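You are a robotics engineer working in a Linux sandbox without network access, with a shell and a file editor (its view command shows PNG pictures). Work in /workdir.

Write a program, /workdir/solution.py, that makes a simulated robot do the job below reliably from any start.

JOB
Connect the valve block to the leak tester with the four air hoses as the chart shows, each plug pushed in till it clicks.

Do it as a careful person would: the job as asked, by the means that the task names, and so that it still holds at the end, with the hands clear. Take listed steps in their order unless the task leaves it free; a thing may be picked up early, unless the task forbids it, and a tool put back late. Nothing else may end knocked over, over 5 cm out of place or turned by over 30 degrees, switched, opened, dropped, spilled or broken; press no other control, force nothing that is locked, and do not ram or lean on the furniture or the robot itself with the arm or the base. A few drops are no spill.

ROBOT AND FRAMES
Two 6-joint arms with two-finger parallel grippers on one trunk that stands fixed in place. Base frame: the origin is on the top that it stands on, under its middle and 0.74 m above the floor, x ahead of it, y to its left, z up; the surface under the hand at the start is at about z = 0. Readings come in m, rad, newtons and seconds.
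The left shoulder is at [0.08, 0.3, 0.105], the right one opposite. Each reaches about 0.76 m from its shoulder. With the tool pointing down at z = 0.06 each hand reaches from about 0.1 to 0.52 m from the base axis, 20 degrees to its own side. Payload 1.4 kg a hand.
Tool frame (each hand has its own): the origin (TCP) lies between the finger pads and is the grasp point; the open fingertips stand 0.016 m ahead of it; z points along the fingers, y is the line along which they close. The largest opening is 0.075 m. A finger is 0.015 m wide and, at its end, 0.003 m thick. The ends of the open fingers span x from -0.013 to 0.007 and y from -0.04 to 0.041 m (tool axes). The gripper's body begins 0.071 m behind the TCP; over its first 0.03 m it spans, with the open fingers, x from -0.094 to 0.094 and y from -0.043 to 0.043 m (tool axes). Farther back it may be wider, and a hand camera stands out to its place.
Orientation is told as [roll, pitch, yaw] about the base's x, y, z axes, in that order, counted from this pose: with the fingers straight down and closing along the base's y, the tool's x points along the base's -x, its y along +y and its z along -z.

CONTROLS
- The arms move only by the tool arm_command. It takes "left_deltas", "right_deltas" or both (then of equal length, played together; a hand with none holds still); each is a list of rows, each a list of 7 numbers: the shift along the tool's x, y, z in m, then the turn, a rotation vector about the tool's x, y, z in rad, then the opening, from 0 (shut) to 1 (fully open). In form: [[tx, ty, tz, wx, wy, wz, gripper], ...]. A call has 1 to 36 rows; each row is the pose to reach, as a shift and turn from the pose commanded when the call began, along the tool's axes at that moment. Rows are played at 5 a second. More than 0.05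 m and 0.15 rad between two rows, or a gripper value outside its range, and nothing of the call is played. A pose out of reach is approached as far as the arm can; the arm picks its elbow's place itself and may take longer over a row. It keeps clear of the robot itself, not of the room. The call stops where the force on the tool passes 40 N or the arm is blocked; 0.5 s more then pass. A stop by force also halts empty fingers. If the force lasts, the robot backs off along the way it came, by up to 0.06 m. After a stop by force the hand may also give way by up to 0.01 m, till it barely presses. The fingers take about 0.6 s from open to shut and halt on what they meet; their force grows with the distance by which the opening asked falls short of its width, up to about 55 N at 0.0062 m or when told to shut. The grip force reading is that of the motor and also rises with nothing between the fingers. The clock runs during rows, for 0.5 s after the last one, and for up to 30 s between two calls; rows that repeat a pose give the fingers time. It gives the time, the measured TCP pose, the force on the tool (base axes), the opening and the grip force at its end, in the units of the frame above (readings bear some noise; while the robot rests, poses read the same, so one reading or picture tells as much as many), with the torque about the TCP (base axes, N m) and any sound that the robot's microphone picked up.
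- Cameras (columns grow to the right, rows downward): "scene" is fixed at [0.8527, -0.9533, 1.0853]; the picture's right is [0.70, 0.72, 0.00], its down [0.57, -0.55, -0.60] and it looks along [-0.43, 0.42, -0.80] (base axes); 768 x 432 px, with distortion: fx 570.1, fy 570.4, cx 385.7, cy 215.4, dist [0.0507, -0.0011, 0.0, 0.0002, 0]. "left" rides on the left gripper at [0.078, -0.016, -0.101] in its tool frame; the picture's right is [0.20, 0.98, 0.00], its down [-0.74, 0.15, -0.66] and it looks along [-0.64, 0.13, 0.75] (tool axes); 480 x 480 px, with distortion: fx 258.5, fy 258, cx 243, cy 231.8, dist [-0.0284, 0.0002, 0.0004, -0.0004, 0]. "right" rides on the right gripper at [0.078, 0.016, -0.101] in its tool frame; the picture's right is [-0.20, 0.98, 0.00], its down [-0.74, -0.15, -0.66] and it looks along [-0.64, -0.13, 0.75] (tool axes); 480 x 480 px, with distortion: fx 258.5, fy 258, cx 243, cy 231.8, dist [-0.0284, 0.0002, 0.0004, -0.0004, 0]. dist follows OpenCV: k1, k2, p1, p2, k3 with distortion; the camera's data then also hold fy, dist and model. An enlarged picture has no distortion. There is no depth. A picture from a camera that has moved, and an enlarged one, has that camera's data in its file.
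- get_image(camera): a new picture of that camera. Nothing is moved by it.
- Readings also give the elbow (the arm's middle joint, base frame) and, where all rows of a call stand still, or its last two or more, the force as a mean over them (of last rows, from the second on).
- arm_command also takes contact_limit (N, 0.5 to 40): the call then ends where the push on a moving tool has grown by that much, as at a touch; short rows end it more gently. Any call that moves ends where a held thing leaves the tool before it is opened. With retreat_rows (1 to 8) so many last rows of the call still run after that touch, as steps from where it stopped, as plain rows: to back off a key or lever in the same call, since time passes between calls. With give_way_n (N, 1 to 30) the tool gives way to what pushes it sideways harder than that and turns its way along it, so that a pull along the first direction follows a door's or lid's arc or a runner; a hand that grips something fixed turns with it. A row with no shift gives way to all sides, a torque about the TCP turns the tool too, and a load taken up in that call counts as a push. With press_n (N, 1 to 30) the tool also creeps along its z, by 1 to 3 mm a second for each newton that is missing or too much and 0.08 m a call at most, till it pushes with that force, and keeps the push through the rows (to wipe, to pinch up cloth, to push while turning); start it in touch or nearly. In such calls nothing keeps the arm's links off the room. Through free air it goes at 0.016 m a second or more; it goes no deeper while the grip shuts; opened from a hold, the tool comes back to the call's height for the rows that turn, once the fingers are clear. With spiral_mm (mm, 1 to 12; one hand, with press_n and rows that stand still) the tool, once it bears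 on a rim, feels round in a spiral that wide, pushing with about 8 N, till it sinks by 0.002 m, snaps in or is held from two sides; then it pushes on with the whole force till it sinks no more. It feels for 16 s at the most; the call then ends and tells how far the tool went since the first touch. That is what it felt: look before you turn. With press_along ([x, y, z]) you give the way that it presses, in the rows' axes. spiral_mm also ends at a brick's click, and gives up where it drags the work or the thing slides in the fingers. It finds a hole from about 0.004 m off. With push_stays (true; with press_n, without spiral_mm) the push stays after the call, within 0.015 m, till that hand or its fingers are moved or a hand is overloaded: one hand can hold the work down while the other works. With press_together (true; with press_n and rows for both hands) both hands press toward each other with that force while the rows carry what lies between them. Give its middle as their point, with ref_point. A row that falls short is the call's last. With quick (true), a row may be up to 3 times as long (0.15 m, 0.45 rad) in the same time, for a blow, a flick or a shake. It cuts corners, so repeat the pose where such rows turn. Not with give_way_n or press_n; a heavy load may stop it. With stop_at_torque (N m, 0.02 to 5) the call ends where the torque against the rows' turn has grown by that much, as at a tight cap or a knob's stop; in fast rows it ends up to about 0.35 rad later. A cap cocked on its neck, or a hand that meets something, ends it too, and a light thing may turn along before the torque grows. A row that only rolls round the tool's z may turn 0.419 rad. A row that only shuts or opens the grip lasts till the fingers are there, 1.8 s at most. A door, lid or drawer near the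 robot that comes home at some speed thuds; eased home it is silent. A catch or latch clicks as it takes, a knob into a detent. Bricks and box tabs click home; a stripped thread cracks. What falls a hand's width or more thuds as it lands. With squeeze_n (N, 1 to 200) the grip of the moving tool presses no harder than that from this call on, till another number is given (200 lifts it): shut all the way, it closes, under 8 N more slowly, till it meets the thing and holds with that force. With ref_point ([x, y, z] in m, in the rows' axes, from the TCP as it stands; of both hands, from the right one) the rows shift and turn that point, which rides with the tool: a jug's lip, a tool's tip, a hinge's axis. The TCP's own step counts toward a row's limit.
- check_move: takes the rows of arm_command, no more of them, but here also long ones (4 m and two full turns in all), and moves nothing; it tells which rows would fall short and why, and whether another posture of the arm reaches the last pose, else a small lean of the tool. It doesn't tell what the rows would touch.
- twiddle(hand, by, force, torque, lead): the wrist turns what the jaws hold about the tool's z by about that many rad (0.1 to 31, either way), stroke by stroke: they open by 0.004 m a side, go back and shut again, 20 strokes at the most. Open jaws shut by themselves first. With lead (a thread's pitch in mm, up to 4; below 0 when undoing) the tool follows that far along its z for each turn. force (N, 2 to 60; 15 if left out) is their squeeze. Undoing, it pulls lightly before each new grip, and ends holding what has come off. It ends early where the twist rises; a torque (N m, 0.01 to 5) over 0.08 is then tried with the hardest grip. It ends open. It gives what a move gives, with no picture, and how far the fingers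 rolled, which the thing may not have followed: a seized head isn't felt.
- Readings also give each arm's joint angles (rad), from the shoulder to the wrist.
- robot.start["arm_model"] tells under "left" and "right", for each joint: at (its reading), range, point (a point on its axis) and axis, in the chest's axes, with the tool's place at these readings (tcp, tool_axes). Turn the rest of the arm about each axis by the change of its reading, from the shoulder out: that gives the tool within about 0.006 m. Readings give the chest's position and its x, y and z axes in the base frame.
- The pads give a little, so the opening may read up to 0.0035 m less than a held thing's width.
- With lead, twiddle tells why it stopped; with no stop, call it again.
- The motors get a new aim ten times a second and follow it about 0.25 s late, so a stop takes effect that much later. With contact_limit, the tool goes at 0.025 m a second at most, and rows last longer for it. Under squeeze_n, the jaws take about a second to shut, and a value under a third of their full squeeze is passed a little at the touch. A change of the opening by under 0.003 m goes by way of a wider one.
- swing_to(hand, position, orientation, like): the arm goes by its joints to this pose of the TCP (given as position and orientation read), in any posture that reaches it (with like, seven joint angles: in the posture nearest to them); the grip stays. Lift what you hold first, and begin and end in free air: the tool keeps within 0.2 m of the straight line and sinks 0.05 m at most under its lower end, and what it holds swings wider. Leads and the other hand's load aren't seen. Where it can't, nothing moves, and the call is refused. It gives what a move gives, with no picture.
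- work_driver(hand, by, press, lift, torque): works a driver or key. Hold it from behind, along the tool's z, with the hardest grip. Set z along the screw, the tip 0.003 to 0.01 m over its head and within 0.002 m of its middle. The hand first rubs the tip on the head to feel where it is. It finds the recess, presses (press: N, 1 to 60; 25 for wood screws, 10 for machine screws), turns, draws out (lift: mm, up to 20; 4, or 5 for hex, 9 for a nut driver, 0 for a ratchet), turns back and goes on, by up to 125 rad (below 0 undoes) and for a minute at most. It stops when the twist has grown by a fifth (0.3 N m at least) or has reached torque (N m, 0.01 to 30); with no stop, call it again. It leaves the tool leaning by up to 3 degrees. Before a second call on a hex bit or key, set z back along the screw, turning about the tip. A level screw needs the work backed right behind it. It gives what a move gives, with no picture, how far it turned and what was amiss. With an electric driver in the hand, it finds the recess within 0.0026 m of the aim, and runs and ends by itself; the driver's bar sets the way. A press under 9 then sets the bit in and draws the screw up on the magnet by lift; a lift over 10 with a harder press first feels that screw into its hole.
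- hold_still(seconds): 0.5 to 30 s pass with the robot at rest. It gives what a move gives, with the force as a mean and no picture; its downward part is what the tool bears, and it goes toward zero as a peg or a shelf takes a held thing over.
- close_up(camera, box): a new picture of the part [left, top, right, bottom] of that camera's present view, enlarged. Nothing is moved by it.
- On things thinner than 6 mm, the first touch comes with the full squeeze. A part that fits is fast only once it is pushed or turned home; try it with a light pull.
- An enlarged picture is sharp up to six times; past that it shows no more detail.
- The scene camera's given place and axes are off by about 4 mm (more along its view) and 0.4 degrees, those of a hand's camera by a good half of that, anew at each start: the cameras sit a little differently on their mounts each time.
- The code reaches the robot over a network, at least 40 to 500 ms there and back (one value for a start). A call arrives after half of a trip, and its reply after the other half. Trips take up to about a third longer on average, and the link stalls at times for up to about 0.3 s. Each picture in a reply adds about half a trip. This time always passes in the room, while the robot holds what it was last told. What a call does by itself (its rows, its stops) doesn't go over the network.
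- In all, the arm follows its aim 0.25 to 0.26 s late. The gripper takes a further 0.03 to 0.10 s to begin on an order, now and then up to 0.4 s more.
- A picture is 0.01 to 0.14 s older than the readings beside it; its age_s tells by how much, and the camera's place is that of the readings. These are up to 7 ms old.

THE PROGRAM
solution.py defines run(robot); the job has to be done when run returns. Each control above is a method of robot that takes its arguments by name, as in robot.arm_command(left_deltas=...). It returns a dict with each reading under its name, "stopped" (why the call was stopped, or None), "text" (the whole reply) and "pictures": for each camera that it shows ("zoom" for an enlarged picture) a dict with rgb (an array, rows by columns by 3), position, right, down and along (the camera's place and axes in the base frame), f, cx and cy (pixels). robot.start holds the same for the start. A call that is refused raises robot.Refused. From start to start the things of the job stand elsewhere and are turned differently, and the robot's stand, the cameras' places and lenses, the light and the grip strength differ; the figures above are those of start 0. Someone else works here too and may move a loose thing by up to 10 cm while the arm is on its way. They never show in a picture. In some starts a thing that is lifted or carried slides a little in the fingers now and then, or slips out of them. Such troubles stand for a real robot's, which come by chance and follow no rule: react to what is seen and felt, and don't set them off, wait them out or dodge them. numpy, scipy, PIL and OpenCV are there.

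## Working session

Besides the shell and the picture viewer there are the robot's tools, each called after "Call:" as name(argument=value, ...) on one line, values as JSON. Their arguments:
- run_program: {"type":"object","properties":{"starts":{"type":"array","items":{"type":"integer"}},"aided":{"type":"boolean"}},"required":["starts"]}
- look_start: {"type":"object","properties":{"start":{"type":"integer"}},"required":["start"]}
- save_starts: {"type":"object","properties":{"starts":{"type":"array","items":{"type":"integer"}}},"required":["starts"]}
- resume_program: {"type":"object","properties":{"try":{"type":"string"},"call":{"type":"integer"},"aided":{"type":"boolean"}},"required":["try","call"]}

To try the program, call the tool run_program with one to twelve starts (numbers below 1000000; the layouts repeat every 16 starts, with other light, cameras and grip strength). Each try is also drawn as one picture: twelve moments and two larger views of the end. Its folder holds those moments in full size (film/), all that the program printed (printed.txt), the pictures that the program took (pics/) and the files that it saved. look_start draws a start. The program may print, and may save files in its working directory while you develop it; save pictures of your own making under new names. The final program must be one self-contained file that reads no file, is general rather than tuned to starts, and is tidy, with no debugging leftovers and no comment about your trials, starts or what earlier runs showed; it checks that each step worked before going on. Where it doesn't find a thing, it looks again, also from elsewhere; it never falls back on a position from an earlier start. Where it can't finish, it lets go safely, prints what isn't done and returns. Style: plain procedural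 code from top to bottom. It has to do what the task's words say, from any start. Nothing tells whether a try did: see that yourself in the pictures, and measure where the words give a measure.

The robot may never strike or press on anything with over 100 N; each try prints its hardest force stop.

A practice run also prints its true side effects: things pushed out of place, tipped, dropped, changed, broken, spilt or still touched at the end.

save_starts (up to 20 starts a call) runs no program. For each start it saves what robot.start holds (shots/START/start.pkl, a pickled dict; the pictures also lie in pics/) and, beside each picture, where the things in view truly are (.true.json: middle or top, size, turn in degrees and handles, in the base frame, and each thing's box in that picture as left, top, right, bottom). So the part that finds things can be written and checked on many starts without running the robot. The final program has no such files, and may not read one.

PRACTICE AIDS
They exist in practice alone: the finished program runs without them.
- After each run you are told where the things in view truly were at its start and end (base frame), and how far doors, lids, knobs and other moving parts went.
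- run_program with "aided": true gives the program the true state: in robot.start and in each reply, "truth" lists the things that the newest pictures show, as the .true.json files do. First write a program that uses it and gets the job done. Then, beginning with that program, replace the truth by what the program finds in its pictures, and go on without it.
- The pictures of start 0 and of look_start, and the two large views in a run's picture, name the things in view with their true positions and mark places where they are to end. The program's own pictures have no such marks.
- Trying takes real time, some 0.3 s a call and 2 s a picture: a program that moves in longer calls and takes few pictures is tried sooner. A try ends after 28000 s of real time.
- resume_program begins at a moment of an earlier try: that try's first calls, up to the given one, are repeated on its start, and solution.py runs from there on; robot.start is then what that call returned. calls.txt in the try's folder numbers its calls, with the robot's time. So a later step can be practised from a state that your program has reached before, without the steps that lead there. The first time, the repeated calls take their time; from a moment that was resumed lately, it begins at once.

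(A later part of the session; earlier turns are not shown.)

```bash
cd /workdir/dev; cut -c1-220 p0_labels.py | head -40; cat p3_vision.py
```

```text
# Outlines of the label strips on top of the units, as x, y pairs in hundredths of a millimetre.
LABELS = {
    "valve": [
        [-2296, 9200, -496, 9200, -496, -9200, -2296, -9200],
        [-2024, -7328, -774, -7338, -755, -7323, -750, -7167, -779, -7128, -1679, -7103, -1807, -7088, -1989, -7088,
         -2019, -7079, -2043, -7093, -2053, -7113, -2053, -7299],
        [-2028, 7358, -1846, 7362, -1817, 7387, -1812, 7480, -1802, 7504, -1783, 7519, -769, 7529, -750, 7544, -740,
         7597, -745, 7749, -769, 7769, -1797, 7778, -1812, 7803, -1812, 7901, -1837, 7935, -2038, 7935, -2058, 7901,
         -2058, 7387],
        [-2024, 6442, -1310, 6462, -769, 6462, -750, 6482, -750, 6658, -769, 6682, -1065, 6677, -2033, 6697, -2053,
         6682, -2058, 6472],
        [-2033, 5836, -1930, 5836, -1886, 5845, -1674, 5845, -1640, 5860, -774, 5865, -755, 5885, -750, 5987, -755,
         6340, -774, 6354, -917, 6354, -932, 6345, -937, 6139, -951, 6095, -986, 6075, -1532, 6075, -1620, 6085, -1856,
         6080, -2033, 6090, -2058, 6061, -2053, 5855],
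        [-2033, 3531, -1837, 3545, -794, 3555, -774, 3570, -765, 3604, -765, 3736, -784, 3771, -1251, 3771, -1281,
         3800, -1301, 3986, -1325, 4035, -1409, 4103, -1468, 4128, -1571, 4138, -1832, 4133, -1930, 4103, -2009, 4040,
         -2038, 3986, -2058, 3898, -2058, 3570],
        [-1817, 3864, -1783, 3903, -1743, 3917, -1645, 3922, -1576, 3912, -1522, 3873, -1507, 3844, -1507, 3800, -1542,
         3771, -1802, 3771, -1827, 3795],
        [-2033, 2415, -779, 2435, -760, 2469, -765, 2616, -794, 2640, -1369, 2635, -1483, 2650, -1497, 2669, -1419,
         2704, -1296, 2718, -1040, 2777, -789, 2811, -765, 2846, -765, 2997, -774, 3022, -824, 3041, -1084, 3071,
         -1345, 3129, -1463, 3144, -1512, 3169, -1483, 3188, -1404, 3203, -789, 3208, -765, 3242, -769, 3394, -784,
         3408, -1851, 3408, -2033, 3418, -2058, 3389, -2058, 3076, -2048, 3036, -2028, 3017, -1522, 2963, -1438, 2939,
         -1399, 2904, -1438, 2885, -1542, 2865, -1940, 2826, -2038, 2806, -2058, 2772, -2058, 2444, -2048, 2425],
        [-2024, 1099, -1797, 1108, -779, 1108, -760, 1138, -760, 1593, -779, 1656, -760, 1696, -765, 1877, -789, 1896,
         -956, 1911, -976, 1945, -976, 2043, -946, 2082, -794, 2097, -769, 2116, -769, 2307, -794, 2322, -1178, 2278,
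         -1433, 2263, -2038, 2205, -2058, 2180, -2058, 1803, -2028, 1769, -883, 1671, -828, 1661, -809, 1647, -863,
         1627, -937, 1627, -956, 1608, -961, 1407, -976, 1363, -996, 1348, -2033, 1353, -2058, 1324, -2058, 1133,
         -2048, 1113],
        [-1650, 1999, -1566, 2024, -1217, 2063, -1187, 2058, -1168, 2028, -1168, 1960, -1192, 1926, -1571, 1955, -1635,
         1970, -1655, 1984],
        [-2033, -1549, -1837, -1549, -1817, -1524, -1812, -1431, -1787, -1392, -765, -1397, -740, -1358, -745, -1167,
         -774, -1143, -1763, -1138, -1797, -1128, -1807, -1113, -1817, -1006, -1832, -981, -2038, -976, -2058, -1011,
         -2058, -1515],
        [-2024, -2273, -765, -2278, -740, -2229, -740, -2077, -760, -2038, -1079, -2033, -1192, -2014, -1197, -1999,
         -1138, -1970, -765, -1896, -740, -1862, -745, -1666, -769, -1642, -2033, -1622, -2058, -1661, -2058, -1852,
         -2043, -1877, -1787, -1882, -1640, -1906, -1640, -1916, -1714, -1945, -1886, -1965, -2028, -1994, -2058,
         -2043, -2053, -2244],
        [-2033, -2899, -774, -2914, -740, -2875, -745, -2410, -769, -2381, -966, -2386, -981, -2410, -986, -2611,
         -1010, -2650, -1055, -2655, -1256, -2650, -1276, -2640, -1296, -2586, -1301, -2420, -1335, -2395, -1512,
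# ---------------------------------------------------------------- pictures

def look(bot, camera, box=None):
    if box is None:
        reply = call(bot, "get_image", camera=camera)
    else:
        reply = call(bot, "close_up", camera=camera, box=[float(edge) for edge in box])
    pic = next(iter(reply["pictures"].values()))
    if camera in HANDS:
        bot["pose"][camera] = chained(camera_pose(pic), bot["mount"][camera])
    bot["picture"] = dict(pic, position=pic["position"] + bot["scene shift"] * (camera == "scene"))
    return bot["picture"]


def zoom_on(bot, camera, pic, points):
    """An enlarged picture of that part of pic which shows the points."""
    pixels, size = project(pic, points), np.array(pic["rgb"].shape[1::-1])
    span = np.clip(np.ptp(pixels, axis=0), size / 6, size)
    low = np.clip((pixels.min(0) + pixels.max(0) - span) / 2, 0, size - span)
    return look(bot, camera, [*low, *(low + span)])


def box_corners(low, high):
    return np.array(list(itertools.product(*zip(low, high))))


def project(pic, points):
    local = (np.asarray(points, float) - pic["position"]) @ camera_axes(pic)
    xy = local[..., :2] / np.maximum(local[..., 2:], 1e-4)
    if "dist" in pic:
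        k1, k2, p1, p2 = pic["dist"][:4]
        x, y = xy[..., 0], xy[..., 1]
        r2 = np.minimum(x * x + y * y, 4)
        radial = 1 + k1 * r2 + k2 * r2 * r2
        xy = np.stack([x * radial + 2 * p1 * x * y + p2 * (r2 + 2 * x * x),
                       y * radial + p1 * (r2 + 2 * y * y) + 2 * p2 * x * y], -1)
    return xy * [pic["f"], pic.get("fy", pic["f"])] + [pic["cx"], pic["cy"]]


def at_height(pic, pixels, height):
    """Where the rays through the pixels meet a level plane."""
    xy = (np.asarray(pixels, float) - [pic["cx"], pic["cy"]]) / [pic["f"], pic.get("fy", pic["f"])]
    if "dist" in pic:
        xy = xy / (1 + pic["dist"][0] * np.sum(xy * xy, -1, keepdims=True))
    rays = np.concatenate([xy, np.ones_like(xy[..., :1])], -1) @ camera_axes(pic).T
    return pic["position"] + rays * (height - pic["position"][2]) / np.minimum(rays[..., 2:], -1e-3)


def sample(image, pixels):
    """The image's values at an array of pixels of any shape."""
    flat = np.asarray(pixels, np.float32).reshape(1, -1, 2)
    parts = [cv2.remap(image, flat[:, k:k + 30000], None, cv2.INTER_LINEAR, borderMode=cv2.BORDER_REPLICATE)
             for k in range(0, flat.shape[1], 30000)]
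    return np.hstack(parts).reshape(np.shape(pixels)[:-1] + image.shape[2:])


def in_view(pic, pixels, margin=2):
    height, width = pic["rgb"].shape[:2]
    return np.all((pixels > margin) & (pixels < np.array([width, height]) - 1 - margin), axis=-1)


def edge_samples(segments, step):
    """Points and tangents along line segments."""
    points, tangents = [], []
    for a, b in segments:
        count = max(1, int(np.linalg.norm(b - a) / step))
        points += [a + (b - a) * (k + 0.5) / count for k in range(count)]
        tangents += [unit(b - a)] * count
    return np.array(points), np.array(tangents)


def edge_normals(pic, points, tangents):
    pixels = project(pic, points)
    along = project(pic, points + 1e-4 * tangents) - pixels
    along /= np.linalg.norm(along, axis=-1, keepdims=True)
    return pixels, np.stack([-along[..., 1], along[..., 0]], -1)


def fit_edges(pic, image, edges, pose, reaches, firmness):
    """Move a pose till its model edges lie on the picture's. Returns the pose and the share of edges that do.

    In a grey image the edges must be brighter to their right; in a colour image any step counts.
    firmness holds the turns about the pose's own axes near where they began.
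    """
    origin, axes = pose
    for reach in reaches:
        points = placed((origin, axes), edges[0])
        pixels, normals = edge_normals(pic, points, edges[1] @ axes.T)
        seen = in_view(pic, pixels, reach + 2)
        if seen.sum() < 30:
            return pose, 0.0
        points, pixels, normals = points[seen], pixels[seen], normals[seen]
        offsets = np.arange(-reach - 1, reach + 1.1, 0.5)
        profile = sample(image, pixels[:, None] + offsets[None, :, None] * normals[:, None])
        slope, offsets = profile[:, 2:] - profile[:, :-2], offsets[1:-1]
        slope = slope if slope.ndim == 2 else np.linalg.norm(slope, axis=-1)
        best = np.argmax(slope * (1 - 0.3 * (offsets / reach) ** 2), axis=1)
        peak = slope[np.arange(len(best)), best]
        crest = np.maximum(slope - 0.6 * peak[:, None], 0) * (np.abs(offsets - offsets[best, None]) <= 2)
        found = crest @ offsets / (crest.sum(1) + 1e-9)
        clear = (peak > 0.35 * np.median(peak)) & (np.abs(offsets[best]) < reach)
        middle = points.mean(0)
        moves = [np.broadcast_to(axis, points.shape) for axis in np.eye(3)]
        moves += [np.cross(axis, points - middle) for axis in axes.T]
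        J = np.array([np.sum((project(pic, points + 1e-5 * move) - pixels) * normals, 1) / 1e-5 for move in moves]
                     + [np.ones(len(points))]).T      # the last unknown: by how much blur shifts all edges
        prior = np.diag([1e3, 1e3, 1e3, *firmness, 1 if image.ndim == 2 else 1e6])
        turned = np.r_[0, 0, 0, turn_of(pose[1].T @ axes), 0]
        weight = clear * 1.0
        for _ in range(5):
            step = np.linalg.solve((J.T * weight) @ J + prior, (J.T * weight) @ found - prior @ turned)
            miss = found - J @ step
            weight = clear / (1 + (miss / (0.2 * reach)) ** 2)
        spin = turn(axes @ step[3:6])
        origin, axes = middle + step[:3] + spin @ (origin - middle), spin @ axes
    return (origin, axes), np.mean(clear & (np.abs(miss) < 0.35 * reaches[-1]))


# ---------------------------------------------------------------- the labels on the units

LABEL_HEIGHT = 0.037   # of the strip on top of a unit, over its ports


def label_outlines(name, shift=0.0):
    """Outlines of the strip and its print, in the unit's frame: from the middle of its ports, x out of its face."""
    return [np.c_[np.reshape(outline, (-1, 2)) * 1e-5 + [0, shift], np.full(len(outline) // 2, LABEL_HEIGHT)]
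            for outline in LABELS[name]]


def outline_edges(outlines, step):
    return edge_samples([pair for outline in outlines for pair in zip(outline, np.roll(outline, -1, 0))], step)


def draw_outlines(outlines, cell, x_range, y_range):
    """A strip as it reads, in cells of that size: rows along the unit's x, columns along its y."""
    corner = np.array([y_range[0], x_range[0]])
    size = np.round(np.array([x_range[1] - x_range[0], y_range[1] - y_range[0]]) / cell).astype(int)
    fine = np.zeros(size * 4, np.uint8)
    cv2.fillPoly(fine, [np.round(((outline[:, 1::-1] - corner) * 4 / cell - 0.5) * 16).astype(np.int32)
                        for outline in outlines], 255, shift=4)
    return cv2.resize(fine, None, fx=0.25, fy=0.25, interpolation=cv2.INTER_AREA).astype(np.float32)


def search_label(pic, outlines, pose, y_range, cell, spread, yaws, rises):
    """Rough poses near pose, best first, at which that stretch of the label matches the picture."""
    grey = pic["rgb"].astype(np.float32).mean(2)
    x_range = (-0.023 - 6 * cell, -0.005 + 6 * cell)
    template = cv2.GaussianBlur(draw_outlines(outlines, cell, x_range, y_range), (0, 0), 1.5)
    y, x = np.meshgrid(np.arange(y_range[0] - spread, y_range[1] + spread, cell) + cell / 2,
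                       np.arange(x_range[0] - spread, x_range[1] + spread, cell) + cell / 2)
    grid = np.stack([x, y, np.full_like(x, LABEL_HEIGHT)], -1)
    pivot = np.array([np.mean(x_range), np.mean(y_range), LABEL_HEIGHT])
    matches = []
    for rise, yaw in itertools.product(rises, yaws):
        axes = pose[1] @ turn(UP * yaw)
        origin = placed(pose, pivot) - axes @ pivot + UP * rise
        view = cv2.GaussianBlur(sample(grey, project(pic, placed((origin, axes), grid))), (0, 0), 1.5)
        scores = cv2.matchTemplate(view, template, cv2.TM_CCOEFF_NORMED)
        for _ in range(2):
            _, score, _, (column, row) = cv2.minMaxLoc(scores)
            matches.append((score, (origin + axes @ [row * cell - spread, column * cell - spread, 0], axes)))
            cv2.circle(scores, (column, row), int(0.015 / cell), -1, -1)
    return [match[1] for match in sorted(matches, key=lambda match: -match[0])]


def fit_label(pic, outlines, pose):
    sharp = cv2.GaussianBlur(pic["rgb"].astype(np.float32).mean(2), (0, 0), 0.7)
    return fit_edges(pic, sharp, outline_edges(outlines, 0.0006), pose, (8, 6, 4, 3, 2, 2), (20, 20, 20))


def find_label(pic, name, pose, near):
    """Pose of a unit as a hand camera's data make it appear, or None. It is expected at pose, the hand at near."""
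    outlines = label_outlines(name)
    found, share = fit_label(pic, outlines, pose)
    if share < 0.8:
        centre = np.clip(((0.6 * near + 0.4 * pic["position"] - pose[0]) @ pose[1])[1], -0.06, 0.06)
        stretch = (max(-0.1, centre - 0.06), min(0.1, centre + 0.06))
        guesses = search_label(pic, outlines, pose, stretch, 0.0005, 0.04,
                               np.arange(-0.15, 0.16, 0.05), np.arange(-0.018, 0.02, 0.006))
        found, share = max((fit_label(pic, outlines, guess) for guess in guesses[:3]), key=lambda fit: fit[1])
    return found if share > 0.65 else None


# ---------------------------------------------------------------- plugs

PLUG_FLATS = 0.01475    # across its eight-sided body, between the middles of the bevels
PLUG_BODY = 0.0256
PLUG_TIP = 0.015
TIP_RADIUS = 0.0031


def plug_corners():
    """Corners of the body's front face. A plug's frame lies in that face, x along the tip, z down."""
    angles = np.pi / 8 + np.arange(8) * np.pi / 4
    return PLUG_FLATS / 2 / np.cos(np.pi / 8) * np.stack([0 * angles, np.sin(angles), -np.cos(angles)], -1)


def plug_edges(eye):
    """The edges of a gripped plug that show from eye, given in the plug's frame."""
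    corners, side = plug_corners(), unit(np.cross(eye, AHEAD))
    facing = [unit(corners[k - 1] + corners[k]) @ unit(eye - corners[k]) > 0.1 for k in range(8)]
    segments = [(s * side * TIP_RADIUS + AHEAD * 0.002, s * side * TIP_RADIUS + AHEAD * 0.011) for s in (-1, 1)]
    for k in range(8):
        a, b = 0.9 * corners[k - 1] + 0.1 * corners[k], 0.1 * corners[k - 1] + 0.9 * corners[k]
        if (a + b) @ eye > 0 or abs((a + b) @ side) / 2 > TIP_RADIUS + 0.001:
            segments.append((a, b))
        if facing[k]:
            segments.append((a - AHEAD * PLUG_BODY, b - AHEAD * PLUG_BODY))
        sides_seen = int(facing[k]) + int(facing[(k + 1) % 8])
        if sides_seen:
            segments.append((corners[k] - AHEAD * 0.001, corners[k] - AHEAD * (0.012 if sides_seen == 2 else 0.005)))
    return edge_samples(segments, 0.0008)


def find_held_plug(pic, tool, pitch):
    """Pose of the gripped plug in the tool's frame, and the share of its edges seen; pitch is the expected one."""
    edges = plug_edges(tool[1].T @ (pic["position"] - tool[0]) - [0.015, 0, 0.008])
    image = np.sqrt(pic["rgb"].astype(np.float32) + 4)
    soft, sharp = cv2.GaussianBlur(image, (0, 0), 2.5), cv2.GaussianBlur(image, (0, 0), 1.2)
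    places = placed(tool, np.mgrid[0.0:0.026:7e-4, -0.003:0.0031:1e-3, 0.001:0.0181:7e-4].reshape(3, -1).T)
    guesses = []
    for tilt in pitch + np.arange(-0.3, 0.31, 0.1):
        axes = tool[1] @ turn([0, tilt, 0])
        points = places[:, None] + edges[0][::2] @ axes.T
        pixels, normals = project(pic, points), edge_normals(pic, points[len(points) // 2], edges[1][::2] @ axes.T)[1]
        steps = np.linalg.norm(sample(soft, pixels + 2 * normals) - sample(soft, pixels - 2 * normals), axis=-1)
        score = np.minimum(steps, 1.5).mean(1)
        guesses.append((score.max(), (places[score.argmax()], axes)))
    guesses.sort(key=lambda guess: -guess[0])
    fits = [fit_edges(pic, sharp, edges, pose, (8, 6, 4, 4), (1e3, 300, 1e4)) for _, pose in guesses[:3]]
    pose, share = max(fits, key=lambda fit: fit[1])
    return relative(pose, tool), share


COLOURS = {"red": (2, 0.6), "yellow": (46, 0.6), "green": (138, 0.42), "blue": (220, 0.53)}   # hue, saturation
PLUG_HEIGHT = 0.0075    # of its axis, as it lies on the bench


def colour_maps(pic):
    """For each hose colour, how much of it each pixel shows (0 to 1)."""
    rgb = cv2.GaussianBlur(pic["rgb"].astype(np.float32), (0, 0), 0.6)
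    some = rgb[::4, ::4].reshape(-1, 3)
    greys = some[(np.ptp(some, axis=1) < 0.3 * some.max(1)) & (some.max(1) > 35)]
    if len(greys):
        white = np.median(greys, axis=0)
        rgb *= white.mean() / white
    chroma = (rgb @ np.array([1, -0.5 + 0.866j, -0.5 - 0.866j])) / (rgb.max(2) + 12)
    maps = {}
    for colour, (hue, saturation) in COLOURS.items():
        turned = chroma * np.exp(-1j * np.radians(hue)) / saturation
        off_hue = np.maximum(np.abs(turned.imag) - 0.15 * turned.real, 0)
        maps[colour] = np.clip(1.15 * (turned.real - 2 * off_hue) - 0.1, 0, 1).astype(np.float32)
    return maps


def pixels_per_metre(pic, points):
    return pic["f"] / np.maximum((points - pic["position"]) @ pic["along"], 0.02)


def plug_outlines(pic, centre, heading):
    """Outlines in the picture of the body and of the first bit of hose, for a plug whose body lies at centre."""
    ahead, side = level(heading), level(heading + np.pi / 2)
    angles = np.linspace(0, 2 * np.pi, 12, endpoint=False)[:, None]
    ring = side * np.cos(angles) + UP * np.sin(angles)
    body = [centre + ahead * s * PLUG_BODY / 2 + ring * 0.0079 for s in (-1, 1)]
    hose = [centre - ahead * 0.023 + ring * 0.003, centre - ahead * 0.04 + ring * 0.003 - UP * 0.002]
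    return [project(pic, np.vstack(part)) for part in (body, hose)]


def match_plug(pic, image, centre, headings, fineness):
    """The best match (score, centre, heading) of a lying plug within a centimetre of centre."""
    middle, zoom = project(pic, centre), fineness / pixels_per_metre(pic, centre)
    half, slack = int(0.04 * fineness), int(0.011 * fineness)
    offsets = np.arange(-half - slack, half + slack + 1) / zoom
    patch = sample(image, middle + np.stack(np.meshgrid(offsets, offsets), -1))
    best = (-1, centre, headings[0])
    for heading in headings:
        template = np.zeros((2 * half + 1, 2 * half + 1), np.uint8)
        body, hose = [cv2.convexHull(np.round(((outline - middle) * zoom + half) * 16).astype(np.int32))
                      for outline in plug_outlines(pic, centre, heading)]
        cv2.fillConvexPoly(template, hose, 180, shift=4)
        cv2.fillConvexPoly(template, body, 255, shift=4)
        template = cv2.GaussianBlur(template.astype(np.float32), (0, 0), 0.0005 * fineness)
        _, score, _, place = cv2.minMaxLoc(cv2.matchTemplate(patch, template, cv2.TM_CCOEFF_NORMED))
        if score > best[0]:
            best = (score, at_height(pic, middle + (np.array(place) - slack) / zoom, centre[2]), heading)
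    return best


def find_plugs(pic, image, places):
    """The plugs that lie at any of the places, best first: (score, centre of the body, heading of the tip)."""
    if not len(places):
        return []
    pixels = project(pic, places)
    circle = np.array([level(angle)[:2] for angle in np.arange(8) * np.pi / 4])
    rings = pixels[:, None] + circle * 0.005 * pixels_per_metre(pic, places)[:, None, None]
    thick = np.sort(sample(image, rings), axis=1)[:, 1:4].mean(1)
    plugs = []
    for _ in range(8):
        best = np.argmax(thick)
        if thick[best] < 0.45:
            break
        plug = match_plug(pic, image, places[best], np.radians(np.arange(0, 360, 15)), 1000)
        plug = match_plug(pic, image, plug[1], plug[2] + np.radians(np.arange(-16, 17, 2)), 2500)
        if plug[0] > 0.55 and all(np.linalg.norm(plug[1] - other[1]) > 0.013 for other in plugs):
            plugs.append(plug)
        thick[np.linalg.norm(pixels - pixels[best], axis=1) < 0.016 * pixels_per_metre(pic, places[best])] = 0
    return sorted(plugs, key=lambda plug: -plug[0])


def bench_grid(low, high, height, step):
    x, y = np.meshgrid(np.arange(low[0], high[0], step), np.arange(low[1], high[1], step))
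    return np.stack([x, y, np.full_like(x, height)], -1)
```

```bash
cd /workdir/dev; cat p4_scene.py p5_plan.py
```

```text
# ---------------------------------------------------------------- the units and the chart

BENCH = (-0.25, -1.05), (0.7, 0.6)
CHART_HEIGHT = 0.115    # of the middle of its coloured bars
CHART_LEAN = 0.52
CHART_ROWS = 0.0463 * np.array([-1.5, -0.5, 0.5, 1.5])
BAR_SIZE = (0.179, 0.027)
CHART_CELLS = {"valve": (-0.143, 0.023), "tester": (0.142, 0.029)}      # place across the chart, height of the print


def find_row(bot, camera):
    """Pose of the middle of the row of ports, as this camera's data make it appear, or None."""
    outlines = [outline for name, place in UNIT_PLACES.items() for outline in label_outlines(name, place)]
    pic = look(bot, camera)
    centre = (np.array([0.35, -0.2, PORT_HEIGHT]), np.eye(3))
    best = (None, 0.6)
    tried = []
    for guess in search_label(pic, outlines, centre, (-0.23, 0.23), 0.002, 0.4, np.arange(-0.6, 0.61, 0.04), [0]):
        if len(tried) == 4 or best[1] > 0.8:
            break
        if all(np.linalg.norm(guess[0] - place) > 0.04 for place in tried):
            tried.append(guess[0])
            zoom = zoom_on(bot, camera, pic, placed(guess, box_corners((-0.06, -0.24, 0.037), (0.03, 0.24, 0.037))))
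            closer = search_label(zoom, outlines, guess, (-0.215, 0.215), 0.0006, 0.04,
                                  np.arange(-0.045, 0.046, 0.015), np.arange(-0.018, 0.02, 0.009))
            best = max([best] + [fit_label(zoom, outlines, pose) for pose in closer[:3]], key=lambda fit: fit[1])
    return best[0]


def levelled(pic, row):
    """The shift of the camera that brings the apparent row to its true height, and the row's pose after it."""
    ray = unit(row[0] - pic["position"])
    doubt = np.eye(3) + 2 * np.outer(ray, ray)      # distances along the view are the less certain
    shift = doubt[2] / doubt[2, 2] * (PORT_HEIGHT - row[0][2])
    return shift, (row[0] + shift, turns(UP, heading_of(row[1][:, 1]) - np.pi / 2))


def chart_axes(heading):
    """Across the chart, down it and into it, for a chart that faces that way."""
    across = level(heading + np.pi / 2)
    down = level(heading) * np.sin(CHART_LEAN) - UP * np.cos(CHART_LEAN)
    return np.array([across, down, np.cross(across, down)]).T


def search_chart(pic):
    """The pose at which the picture best shows four bars of the hoses' colours."""
    colours = np.dstack(list(colour_maps(pic).values()))
    places = bench_grid(*BENCH, CHART_HEIGHT, 0.008)
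    pixels = project(pic, places)
    near = cv2.dilate(colours, np.ones((3, 3)), iterations=int(0.05 * np.median(pixels_per_metre(pic, places))) + 8)
    places = places[in_view(pic, pixels) & (sample(near, pixels).min(-1) > 0.4)]
    spots = np.array([[across, down + off, 0] for down in CHART_ROWS for across, off in
                      ((-0.08, 0.008), (-0.05, -0.008), (0.05, 0.008), (0.08, -0.008), (-0.1, 0), (0.1, 0))])
    best = (1.2, None)
    for heading in np.radians(np.arange(0, 360, 8)) if len(places) else []:
        axes = chart_axes(heading)
        shown = sample(colours, project(pic, places[:, None] + spots @ axes.T)).reshape(-1, 4, 6, 4)
        bars = shown[:, :, :4].mean(2) - shown[:, :, 4:].mean(2)
        score = np.minimum(bars.max(1).sum(1), bars.max(2).sum(1)) * ((places - pic["position"]) @ axes[:, 2] > 0)
        if score.max() > best[0]:
            best = (score.max(), (places[score.argmax()], axes))
    return best[1]


def match_print(pic, chart, name, row):
    """How well each port name of a unit matches the print in that row of the chart."""
    across, height = CHART_CELLS[name]
    cell, scores = 0.0008, []
    u, v = np.meshgrid(np.arange(-0.047, 0.047, cell) + across, np.arange(-0.018, 0.018, cell) + row)
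    pixels = project(pic, placed(chart, np.stack([u, v, 0 * u], -1)))
    view = sample(pic["rgb"].astype(np.float32).mean(2), pixels)
    view[~in_view(pic, pixels)] = np.percentile(view, 75)
    strip, *letters = label_outlines(name)
    for place in PORT_PLACES:
        word = [outline for outline in letters if abs(outline[:, 1].mean() - place) < PORT_STEP / 2]
        low, high = np.vstack(word).min(0), np.vstack(word).max(0)
        size = cell * (high[0] - low[0]) / height
        half = 0.004 if name == "valve" else 0.008
        image = draw_outlines([strip + [0.004, 0.01, 0] * np.sign(strip - strip.mean(0))] + word, size,
                              (low[0] - size, high[0] + size), (low[1] - half, high[1] + half))
        widths = [min(view.shape[1], int(image.shape[1] * stretch)) for stretch in (0.85, 0.92, 1, 1.08)]
        templates = [cv2.GaussianBlur(cv2.resize(image, (width, len(image))), (0, 0), 0.8) for width in widths]
        scores.append(max(cv2.matchTemplate(view, template, cv2.TM_CCOEFF_NORMED).max() for template in templates))
    return scores


def best_order(scores):
    """For each row its column, no column twice; None if another order fits nearly as well."""
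    totals = sorted((sum(row[k] for row, k in zip(scores, order)), order)
                    for order in itertools.permutations(range(4)))
    return totals[-1][1] if totals[-1][0] > 2.2 and totals[-1][0] - totals[-2][0] > 0.15 else None


def read_chart(bot, camera):
    """The chart's pose and, for each colour, its port on each unit; either may be None."""
    pic = look(bot, camera)
    chart = search_chart(pic)
    if chart is None:
        return None, None
    zoom = zoom_on(bot, camera, pic, placed(chart, box_corners((-0.21, -0.11, 0), (0.21, 0.11, 0))))
    colours = np.dstack(list(colour_maps(zoom).values()))
    bar = np.array([[-1, -1], [1, -1], [1, 1], [-1, 1]]) * BAR_SIZE / 2
    edges = outline_edges([np.c_[bar + [0, row], np.zeros(4)] for row in CHART_ROWS], 0.002)
    fitted, share = fit_edges(zoom, colours.max(2), edges, chart, (14, 10, 6, 4, 4), (20, 20, 20))
    if share < 0.5:
        return chart, None
    spots = [[[across, row, 0] for across in (-0.07, -0.05, 0.05, 0.07)] for row in CHART_ROWS]
    orders = [best_order(sample(colours, project(zoom, placed(fitted, spots))).mean(1))]
    orders += [best_order([match_print(zoom, fitted, name, row) for row in CHART_ROWS]) for name in PORTS]
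    if None in orders:
        return chart, None
    return chart, {list(COLOURS)[colour]: {"valve": valve, "tester": tester} for colour, valve, tester in zip(*orders)}


# ---------------------------------------------------------------- planning

PLUG_WIDTH = 0.015
HOSE_WIDTH = 0.0065
HOSE_REACH = 0.48       # how far from its fastened end the free end of a hose is laid
FACE_AHEAD = 0.015      # of the TCP, for the front face of a well gripped plug
GRIP_PITCH = 0.045
RELEASE_OPENING = 0.024
STAND_OFF = 0.04        # of a plug's tip before its port
HOVER = 0.05
PUSH = 18.0
MAP_CELL = 0.002
MAP_AREA = np.array([[-0.1, -0.56], [0.37, 0.56]])      # where hoses are looked for, in the frame of the row


def shortfall(value, wanted):
    """0 where the value is as large as wanted, rising to 1 as it falls to zero."""
    return np.maximum(1 - value / wanted, 0) ** 2


def unit_pose(bot, name):
    return placed(bot["row"], SIDE * UNIT_PLACES[name]), bot["row"][1]


def port_pose(pose, index):
    return placed(pose, SIDE * PORT_PLACES[index]), pose[1]


def obstacles(bot):
    """Boxes round the chart, the units and the plugs that are in."""
    boxes = [(unit_pose(bot, name), *np.array(box)) for name in PORTS for box in UNIT_BOXES[name]] if bot["row"] else []
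    boxes += [(port_pose(unit_pose(bot, name), index), np.array([0, -0.0075, -0.0075]), np.array([0.05, 0.0075, 0.0075]))
              for name, index in bot["done"]]
    if bot["chart"]:
        boxes.append((bot["chart"], np.array([-0.21, -0.171, 0.0]), np.array([0.21, 0.129, 0.02])))
    return boxes


def plugging_pose(port, tip, pitch, roll, gap):
    """Tool pose that brings a plug's tip, given in the tool's frame, that far in front of a port."""
    R = port[1] @ tool_axes(np.pi, pitch, roll)
    return placed(port, AHEAD * gap) - R @ tip, R


def plan_plugging(bot, hand, name, index, pitch):
    """Cost and roll about the port's axis of the best way to push in a plug gripped at that pitch, or None."""
    arm, port, rolls = bot["arm"][hand], port_pose(unit_pose(bot, name), index), np.radians(np.arange(-60, 31, 2.5))
    tip = np.array([FACE_AHEAD, 0, 0.009]) + PLUG_TIP * np.array([np.cos(pitch), 0, np.sin(pitch)])
    far, home = (inverse(arm, *plugging_pose(port, tip, pitch, rolls, gap)) for gap in (STAND_OFF, -PLUG_TIP))
    room = np.minimum(slack(arm, far), slack(arm, home))
    headroom = slack(arm, lean(arm, home, port[0], port[1] @ AHEAD * -PUSH)) + 0.15
    clear = clearance(arm, np.array([far, home]), RELEASE_OPENING, obstacles(bot)).min(0) + 0.003
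    cost = shortfall(room, 0.35) + shortfall(headroom, 0.3) + shortfall(clear, 0.012) + 0.3 * rolls ** 2
    cost[(room < 0.05) | (headroom < 0) | (clear < 0)] = np.inf
    return (cost.min(), rolls[cost.argmin()]) if np.isfinite(cost.min()) else None


def bench_pose(centre, R, opening):
    """Place of the TCP at which the fingers stand on the bench on both sides of centre."""
    ahead = FACE_AHEAD - PLUG_BODY / 2
    depth = (fingertip_drop(R, opening) - centre[..., 2] + ahead * R[..., 2, 0]) / -R[..., 2, 2]
    return centre - R[..., 0] * ahead - R[..., 2] * depth[..., None]


def on_map(bot, layer, points):
    """Values of a layer of the bench's map at the points."""
    return sample(layer, (((points - bot["row"][0]) @ bot["row"][1])[..., :2] - MAP_AREA[0]) / MAP_CELL)


def other_hoses(bot, colour):
    return np.max([layer for other, layer in bot["map"].items() if other != colour], axis=0)


def hose_spots(bot, plug):
    """Spots of the hose behind a plug, as things to grip."""
    layer, spots = cv2.GaussianBlur(bot["map"][plug["colour"]], (0, 0), 1), []
    heading, bends = plug["heading"], np.radians(np.arange(-30, 31, 3))
    point = (plug["centre"] - level(heading) * 0.02) * [1, 1, 0] + UP * HOSE_WIDTH / 2
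    for behind in np.arange(0.03, 0.17, 0.01):
        shown = on_map(bot, layer, point - level(heading + bends)[:, None] * np.linspace(0.005, 0.02, 6)[:, None])
        shown = shown.mean(1) - 0.2 * np.abs(bends)
        if shown.max() < 0.15:
            break
        heading += bends[shown.argmax()]
        point = point - level(heading) * 0.01
        spots.append(dict(plug, centre=point, heading=heading, width=HOSE_WIDTH, behind=behind))
    return spots[1::2]


def plan_grip(bot, hand, thing, for_plugging):
    """The best way to take a thing (a plug, or a spot of a hose) off the bench, or None."""
    arm, is_plug = bot["arm"][hand], thing["width"] == PLUG_WIDTH
    if for_plugging:
        choices = [0], np.radians(np.arange(-25, 26, 5)), [GRIP_PITCH], np.radians(np.arange(-20, 21, 5))
    else:
        rolls = np.arange(-35, 36, 5) if is_plug else np.arange(-15, 16, 5)
        choices = [0, np.pi], np.radians(np.arange(-40, 41, 10)), np.radians(np.arange(-35, 36, 5)), np.radians(rolls)
    flip, askew, pitch, roll, play = combinations(*choices, [0.009, 0.016])
    R = tool_axes(thing["heading"] + flip + askew, pitch, roll)
    opening = thing["width"] / np.cos(askew) + 0.018 * np.abs(np.tan(askew)) + play
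    position = bench_pose(thing["centre"], R, opening)
    q, above = inverse(arm, position, R), inverse(arm, position + UP * HOVER, R)
    room = np.minimum(slack(arm, q), slack(arm, above) + 0.1)
    cost = (askew / 0.45) ** 2 + (roll / 0.4) ** 2 + (pitch / 0.6) ** 2 + 2 * shortfall(room, 0.25) + 0.4 * (play < 0.01)
    best = [k for k in np.argsort(cost) if room[k] > 0.1][:600]
    if not best:
        return None
    boxes, clear = obstacles(bot), np.zeros(len(best))
    for size in np.unique(opening[best]):
        same = opening[best] == size
        clear[same] = clearance(arm, np.array([q[best][same], above[best][same]]), size, boxes).min(0)
    along, across = combinations(np.linspace(-0.008, 0.008, 5), np.linspace(-1, 1, 15))
    towards = heading_of(R[best, :, 1])[:, None]
    spots = thing["centre"] + level(towards) * (across * (opening[best, None] / 2 + 0.004))[..., None] \
        + level(towards + np.pi / 2) * along[:, None]
    crowding = np.minimum(8 * on_map(bot, other_hoses(bot, thing["colour"]), spots).mean(1), 1)
    cost = np.where(clear > 0.002, cost[best] + 2 * shortfall(clear, 0.015) + 4 * crowding, np.inf)
    if not np.isfinite(cost.min()):
        return None
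    k = best[cost.argmin()]
    return {"hand": hand, "thing": thing, "cost": cost.min(), "pose": (position[k], R[k]),
            "opening": opening[k], "flip": flip[k], "pitch": pitch[k]}


def handy_places(bot, job):
    """Centres and headings at which a plug can be taken for the job, and how awkward each is."""
    name, index, colour = job
    x, y, heading = combinations(np.arange(0.06, 0.24, 0.02), np.arange(-0.36, 0.47, 0.015),
                                 np.radians(np.arange(0, 360, 20)))
    centre = placed(bot["row"], np.c_[x, y, 0 * x + PLUG_HEIGHT - PORT_HEIGHT])
    R, cost = tool_axes(heading, GRIP_PITCH), np.full(len(x), np.inf)
    for hand in HANDS:
        arm, plugging = bot["arm"][hand], plan_plugging(bot, hand, name, index, GRIP_PITCH)
        if plugging:
            q = inverse(arm, centre + UP * 0.009, R)
            fits = slack(arm, q) > 0.15
            clear = clearance(arm, q[fits], RELEASE_OPENING, obstacles(bot))
            awkward = plugging[0] + 2 * shortfall(slack(arm, q[fits]), 0.45) + 2 * shortfall(clear, 0.022)
            cost[fits] = np.minimum(cost[fits], np.where(clear > 0.008, awkward, np.inf))
    free = cv2.distanceTransform((other_hoses(bot, colour) < 0.3).astype(np.uint8), cv2.DIST_L2, 3) * MAP_CELL
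    axis = centre[:, None] + level(heading)[:, None] * np.linspace(-0.025, 0.025, 6)[:, None]
    cost += 3 * shortfall(on_map(bot, free, axis).min(1), 0.035)
    for (other, port), fastened in bot["done"].items():
        if fastened == colour:
            rear = centre - level(heading) * 0.06
            cost[np.linalg.norm(rear - port_pose(unit_pose(bot, other), port)[0], axis=1) > HOSE_REACH] = np.inf
    return [values[np.isfinite(cost)] for values in (centre, heading, cost)]


def plan_laying(bot, grip, places):
    """Cost and tool pose of the best way to lay the gripped thing so that its plug lies at one of the places."""
    arm, thing = bot["arm"][grip["hand"]], grip["thing"]
    k, roll, tilt = combinations(np.arange(len(places[0])), np.radians([-36, -18, 0, 18, 36]), [-0.2, 0, 0.2])
    centre, heading, cost = (values[k] for values in places)
    R = tool_axes(heading + grip["flip"], grip["pitch"] + tilt, roll)
    spot = centre - level(heading) * thing["behind"]
    position = bench_pose(spot, R, thing["width"]) + UP * (0.004 + 0.03 * np.abs(tilt[:, None]))
    q, above = inverse(arm, position, R), inverse(arm, position + UP * HOVER, R)
    room, way = np.minimum(slack(arm, q), slack(arm, above) + 0.05), np.linalg.norm(spot - thing["centre"], axis=1)
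    cost = cost + shortfall(room, 0.2) + 0.8 * roll ** 2 + 8 * tilt ** 2 + 2 * way + 2 * shortfall(way, 0.04) \
        + 0.25 * wrap(heading - thing["heading"]) ** 2
    trailing = (thing["centre"] - spot) @ level(thing["heading"]) >= 0.8 * thing["behind"]
    best = np.argsort(cost)
    best = best[((room > 0.05) & (trailing | (thing["behind"] == 0)))[best]][:1500]
    if not len(best):
        return None
    clear = clearance(arm, np.array([q[best], above[best]]), RELEASE_OPENING, obstacles(bot)).min(0)
    cost = np.where(clear > 0.005, cost[best] + 2 * shortfall(clear, 0.015), np.inf)
    k = best[cost.argmin()]
    return (cost.min(), (position[k], R[k])) if np.isfinite(cost.min()) else None


def plug_for(bot, job):
    """The loose plug that is to go into the job's port, or None where it was not seen."""
    name, _, colour = job
    plugs = bot["plugs"][colour]
    if colour in bot["done"].values():
        return plugs[0] if plugs else None
    towards = [np.sign(UNIT_PLACES[name]) * (plug["centre"] - bot["row"][0]) @ bot["row"][1][:, 1] for plug in plugs[:2]]
    return plugs[np.argmax(towards)] if len(plugs) > 1 or sum(towards) > 0 else None


def plan_step(bot, jobs, tries):
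    """What to do next: the job, the way ("plug in", "move plug" or "move hose"), the grip and where to lay it."""
    best, places = (np.inf, None), {}
    for way, extra in (("plug in", 0), ("move plug", 1.8), ("move hose", 3.5)):
        for order, job in enumerate(jobs):
            name, index, _ = job
            plug = plug_for(bot, job)
            early = name == "tester" and any(other[0] == name and other[1] < index for other in jobs)
            base = extra + 0.05 * order + 2.5 * early + 1.5 * tries.count((job, way))
            if plug is None or base > best[0]:
                continue
            for hand, thing in itertools.product(HANDS, hose_spots(bot, plug) if way == "move hose" else [plug]):
                grip = plan_grip(bot, hand, thing, way == "plug in")
                cost = base + grip["cost"] + 8 * thing["behind"] if grip else np.inf
                if cost >= best[0]:
                    continue
                if way == "plug in":
                    then = plan_plugging(bot, hand, name, index, GRIP_PITCH)
                else:
                    places[job] = places.get(job) or handy_places(bot, job)
                    then = plan_laying(bot, grip, places[job])
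                if then and cost + then[0] / 2 < best[0]:
                    best = (cost + then[0] / 2, (job, way, grip, then[1]))
    return best[1]
```

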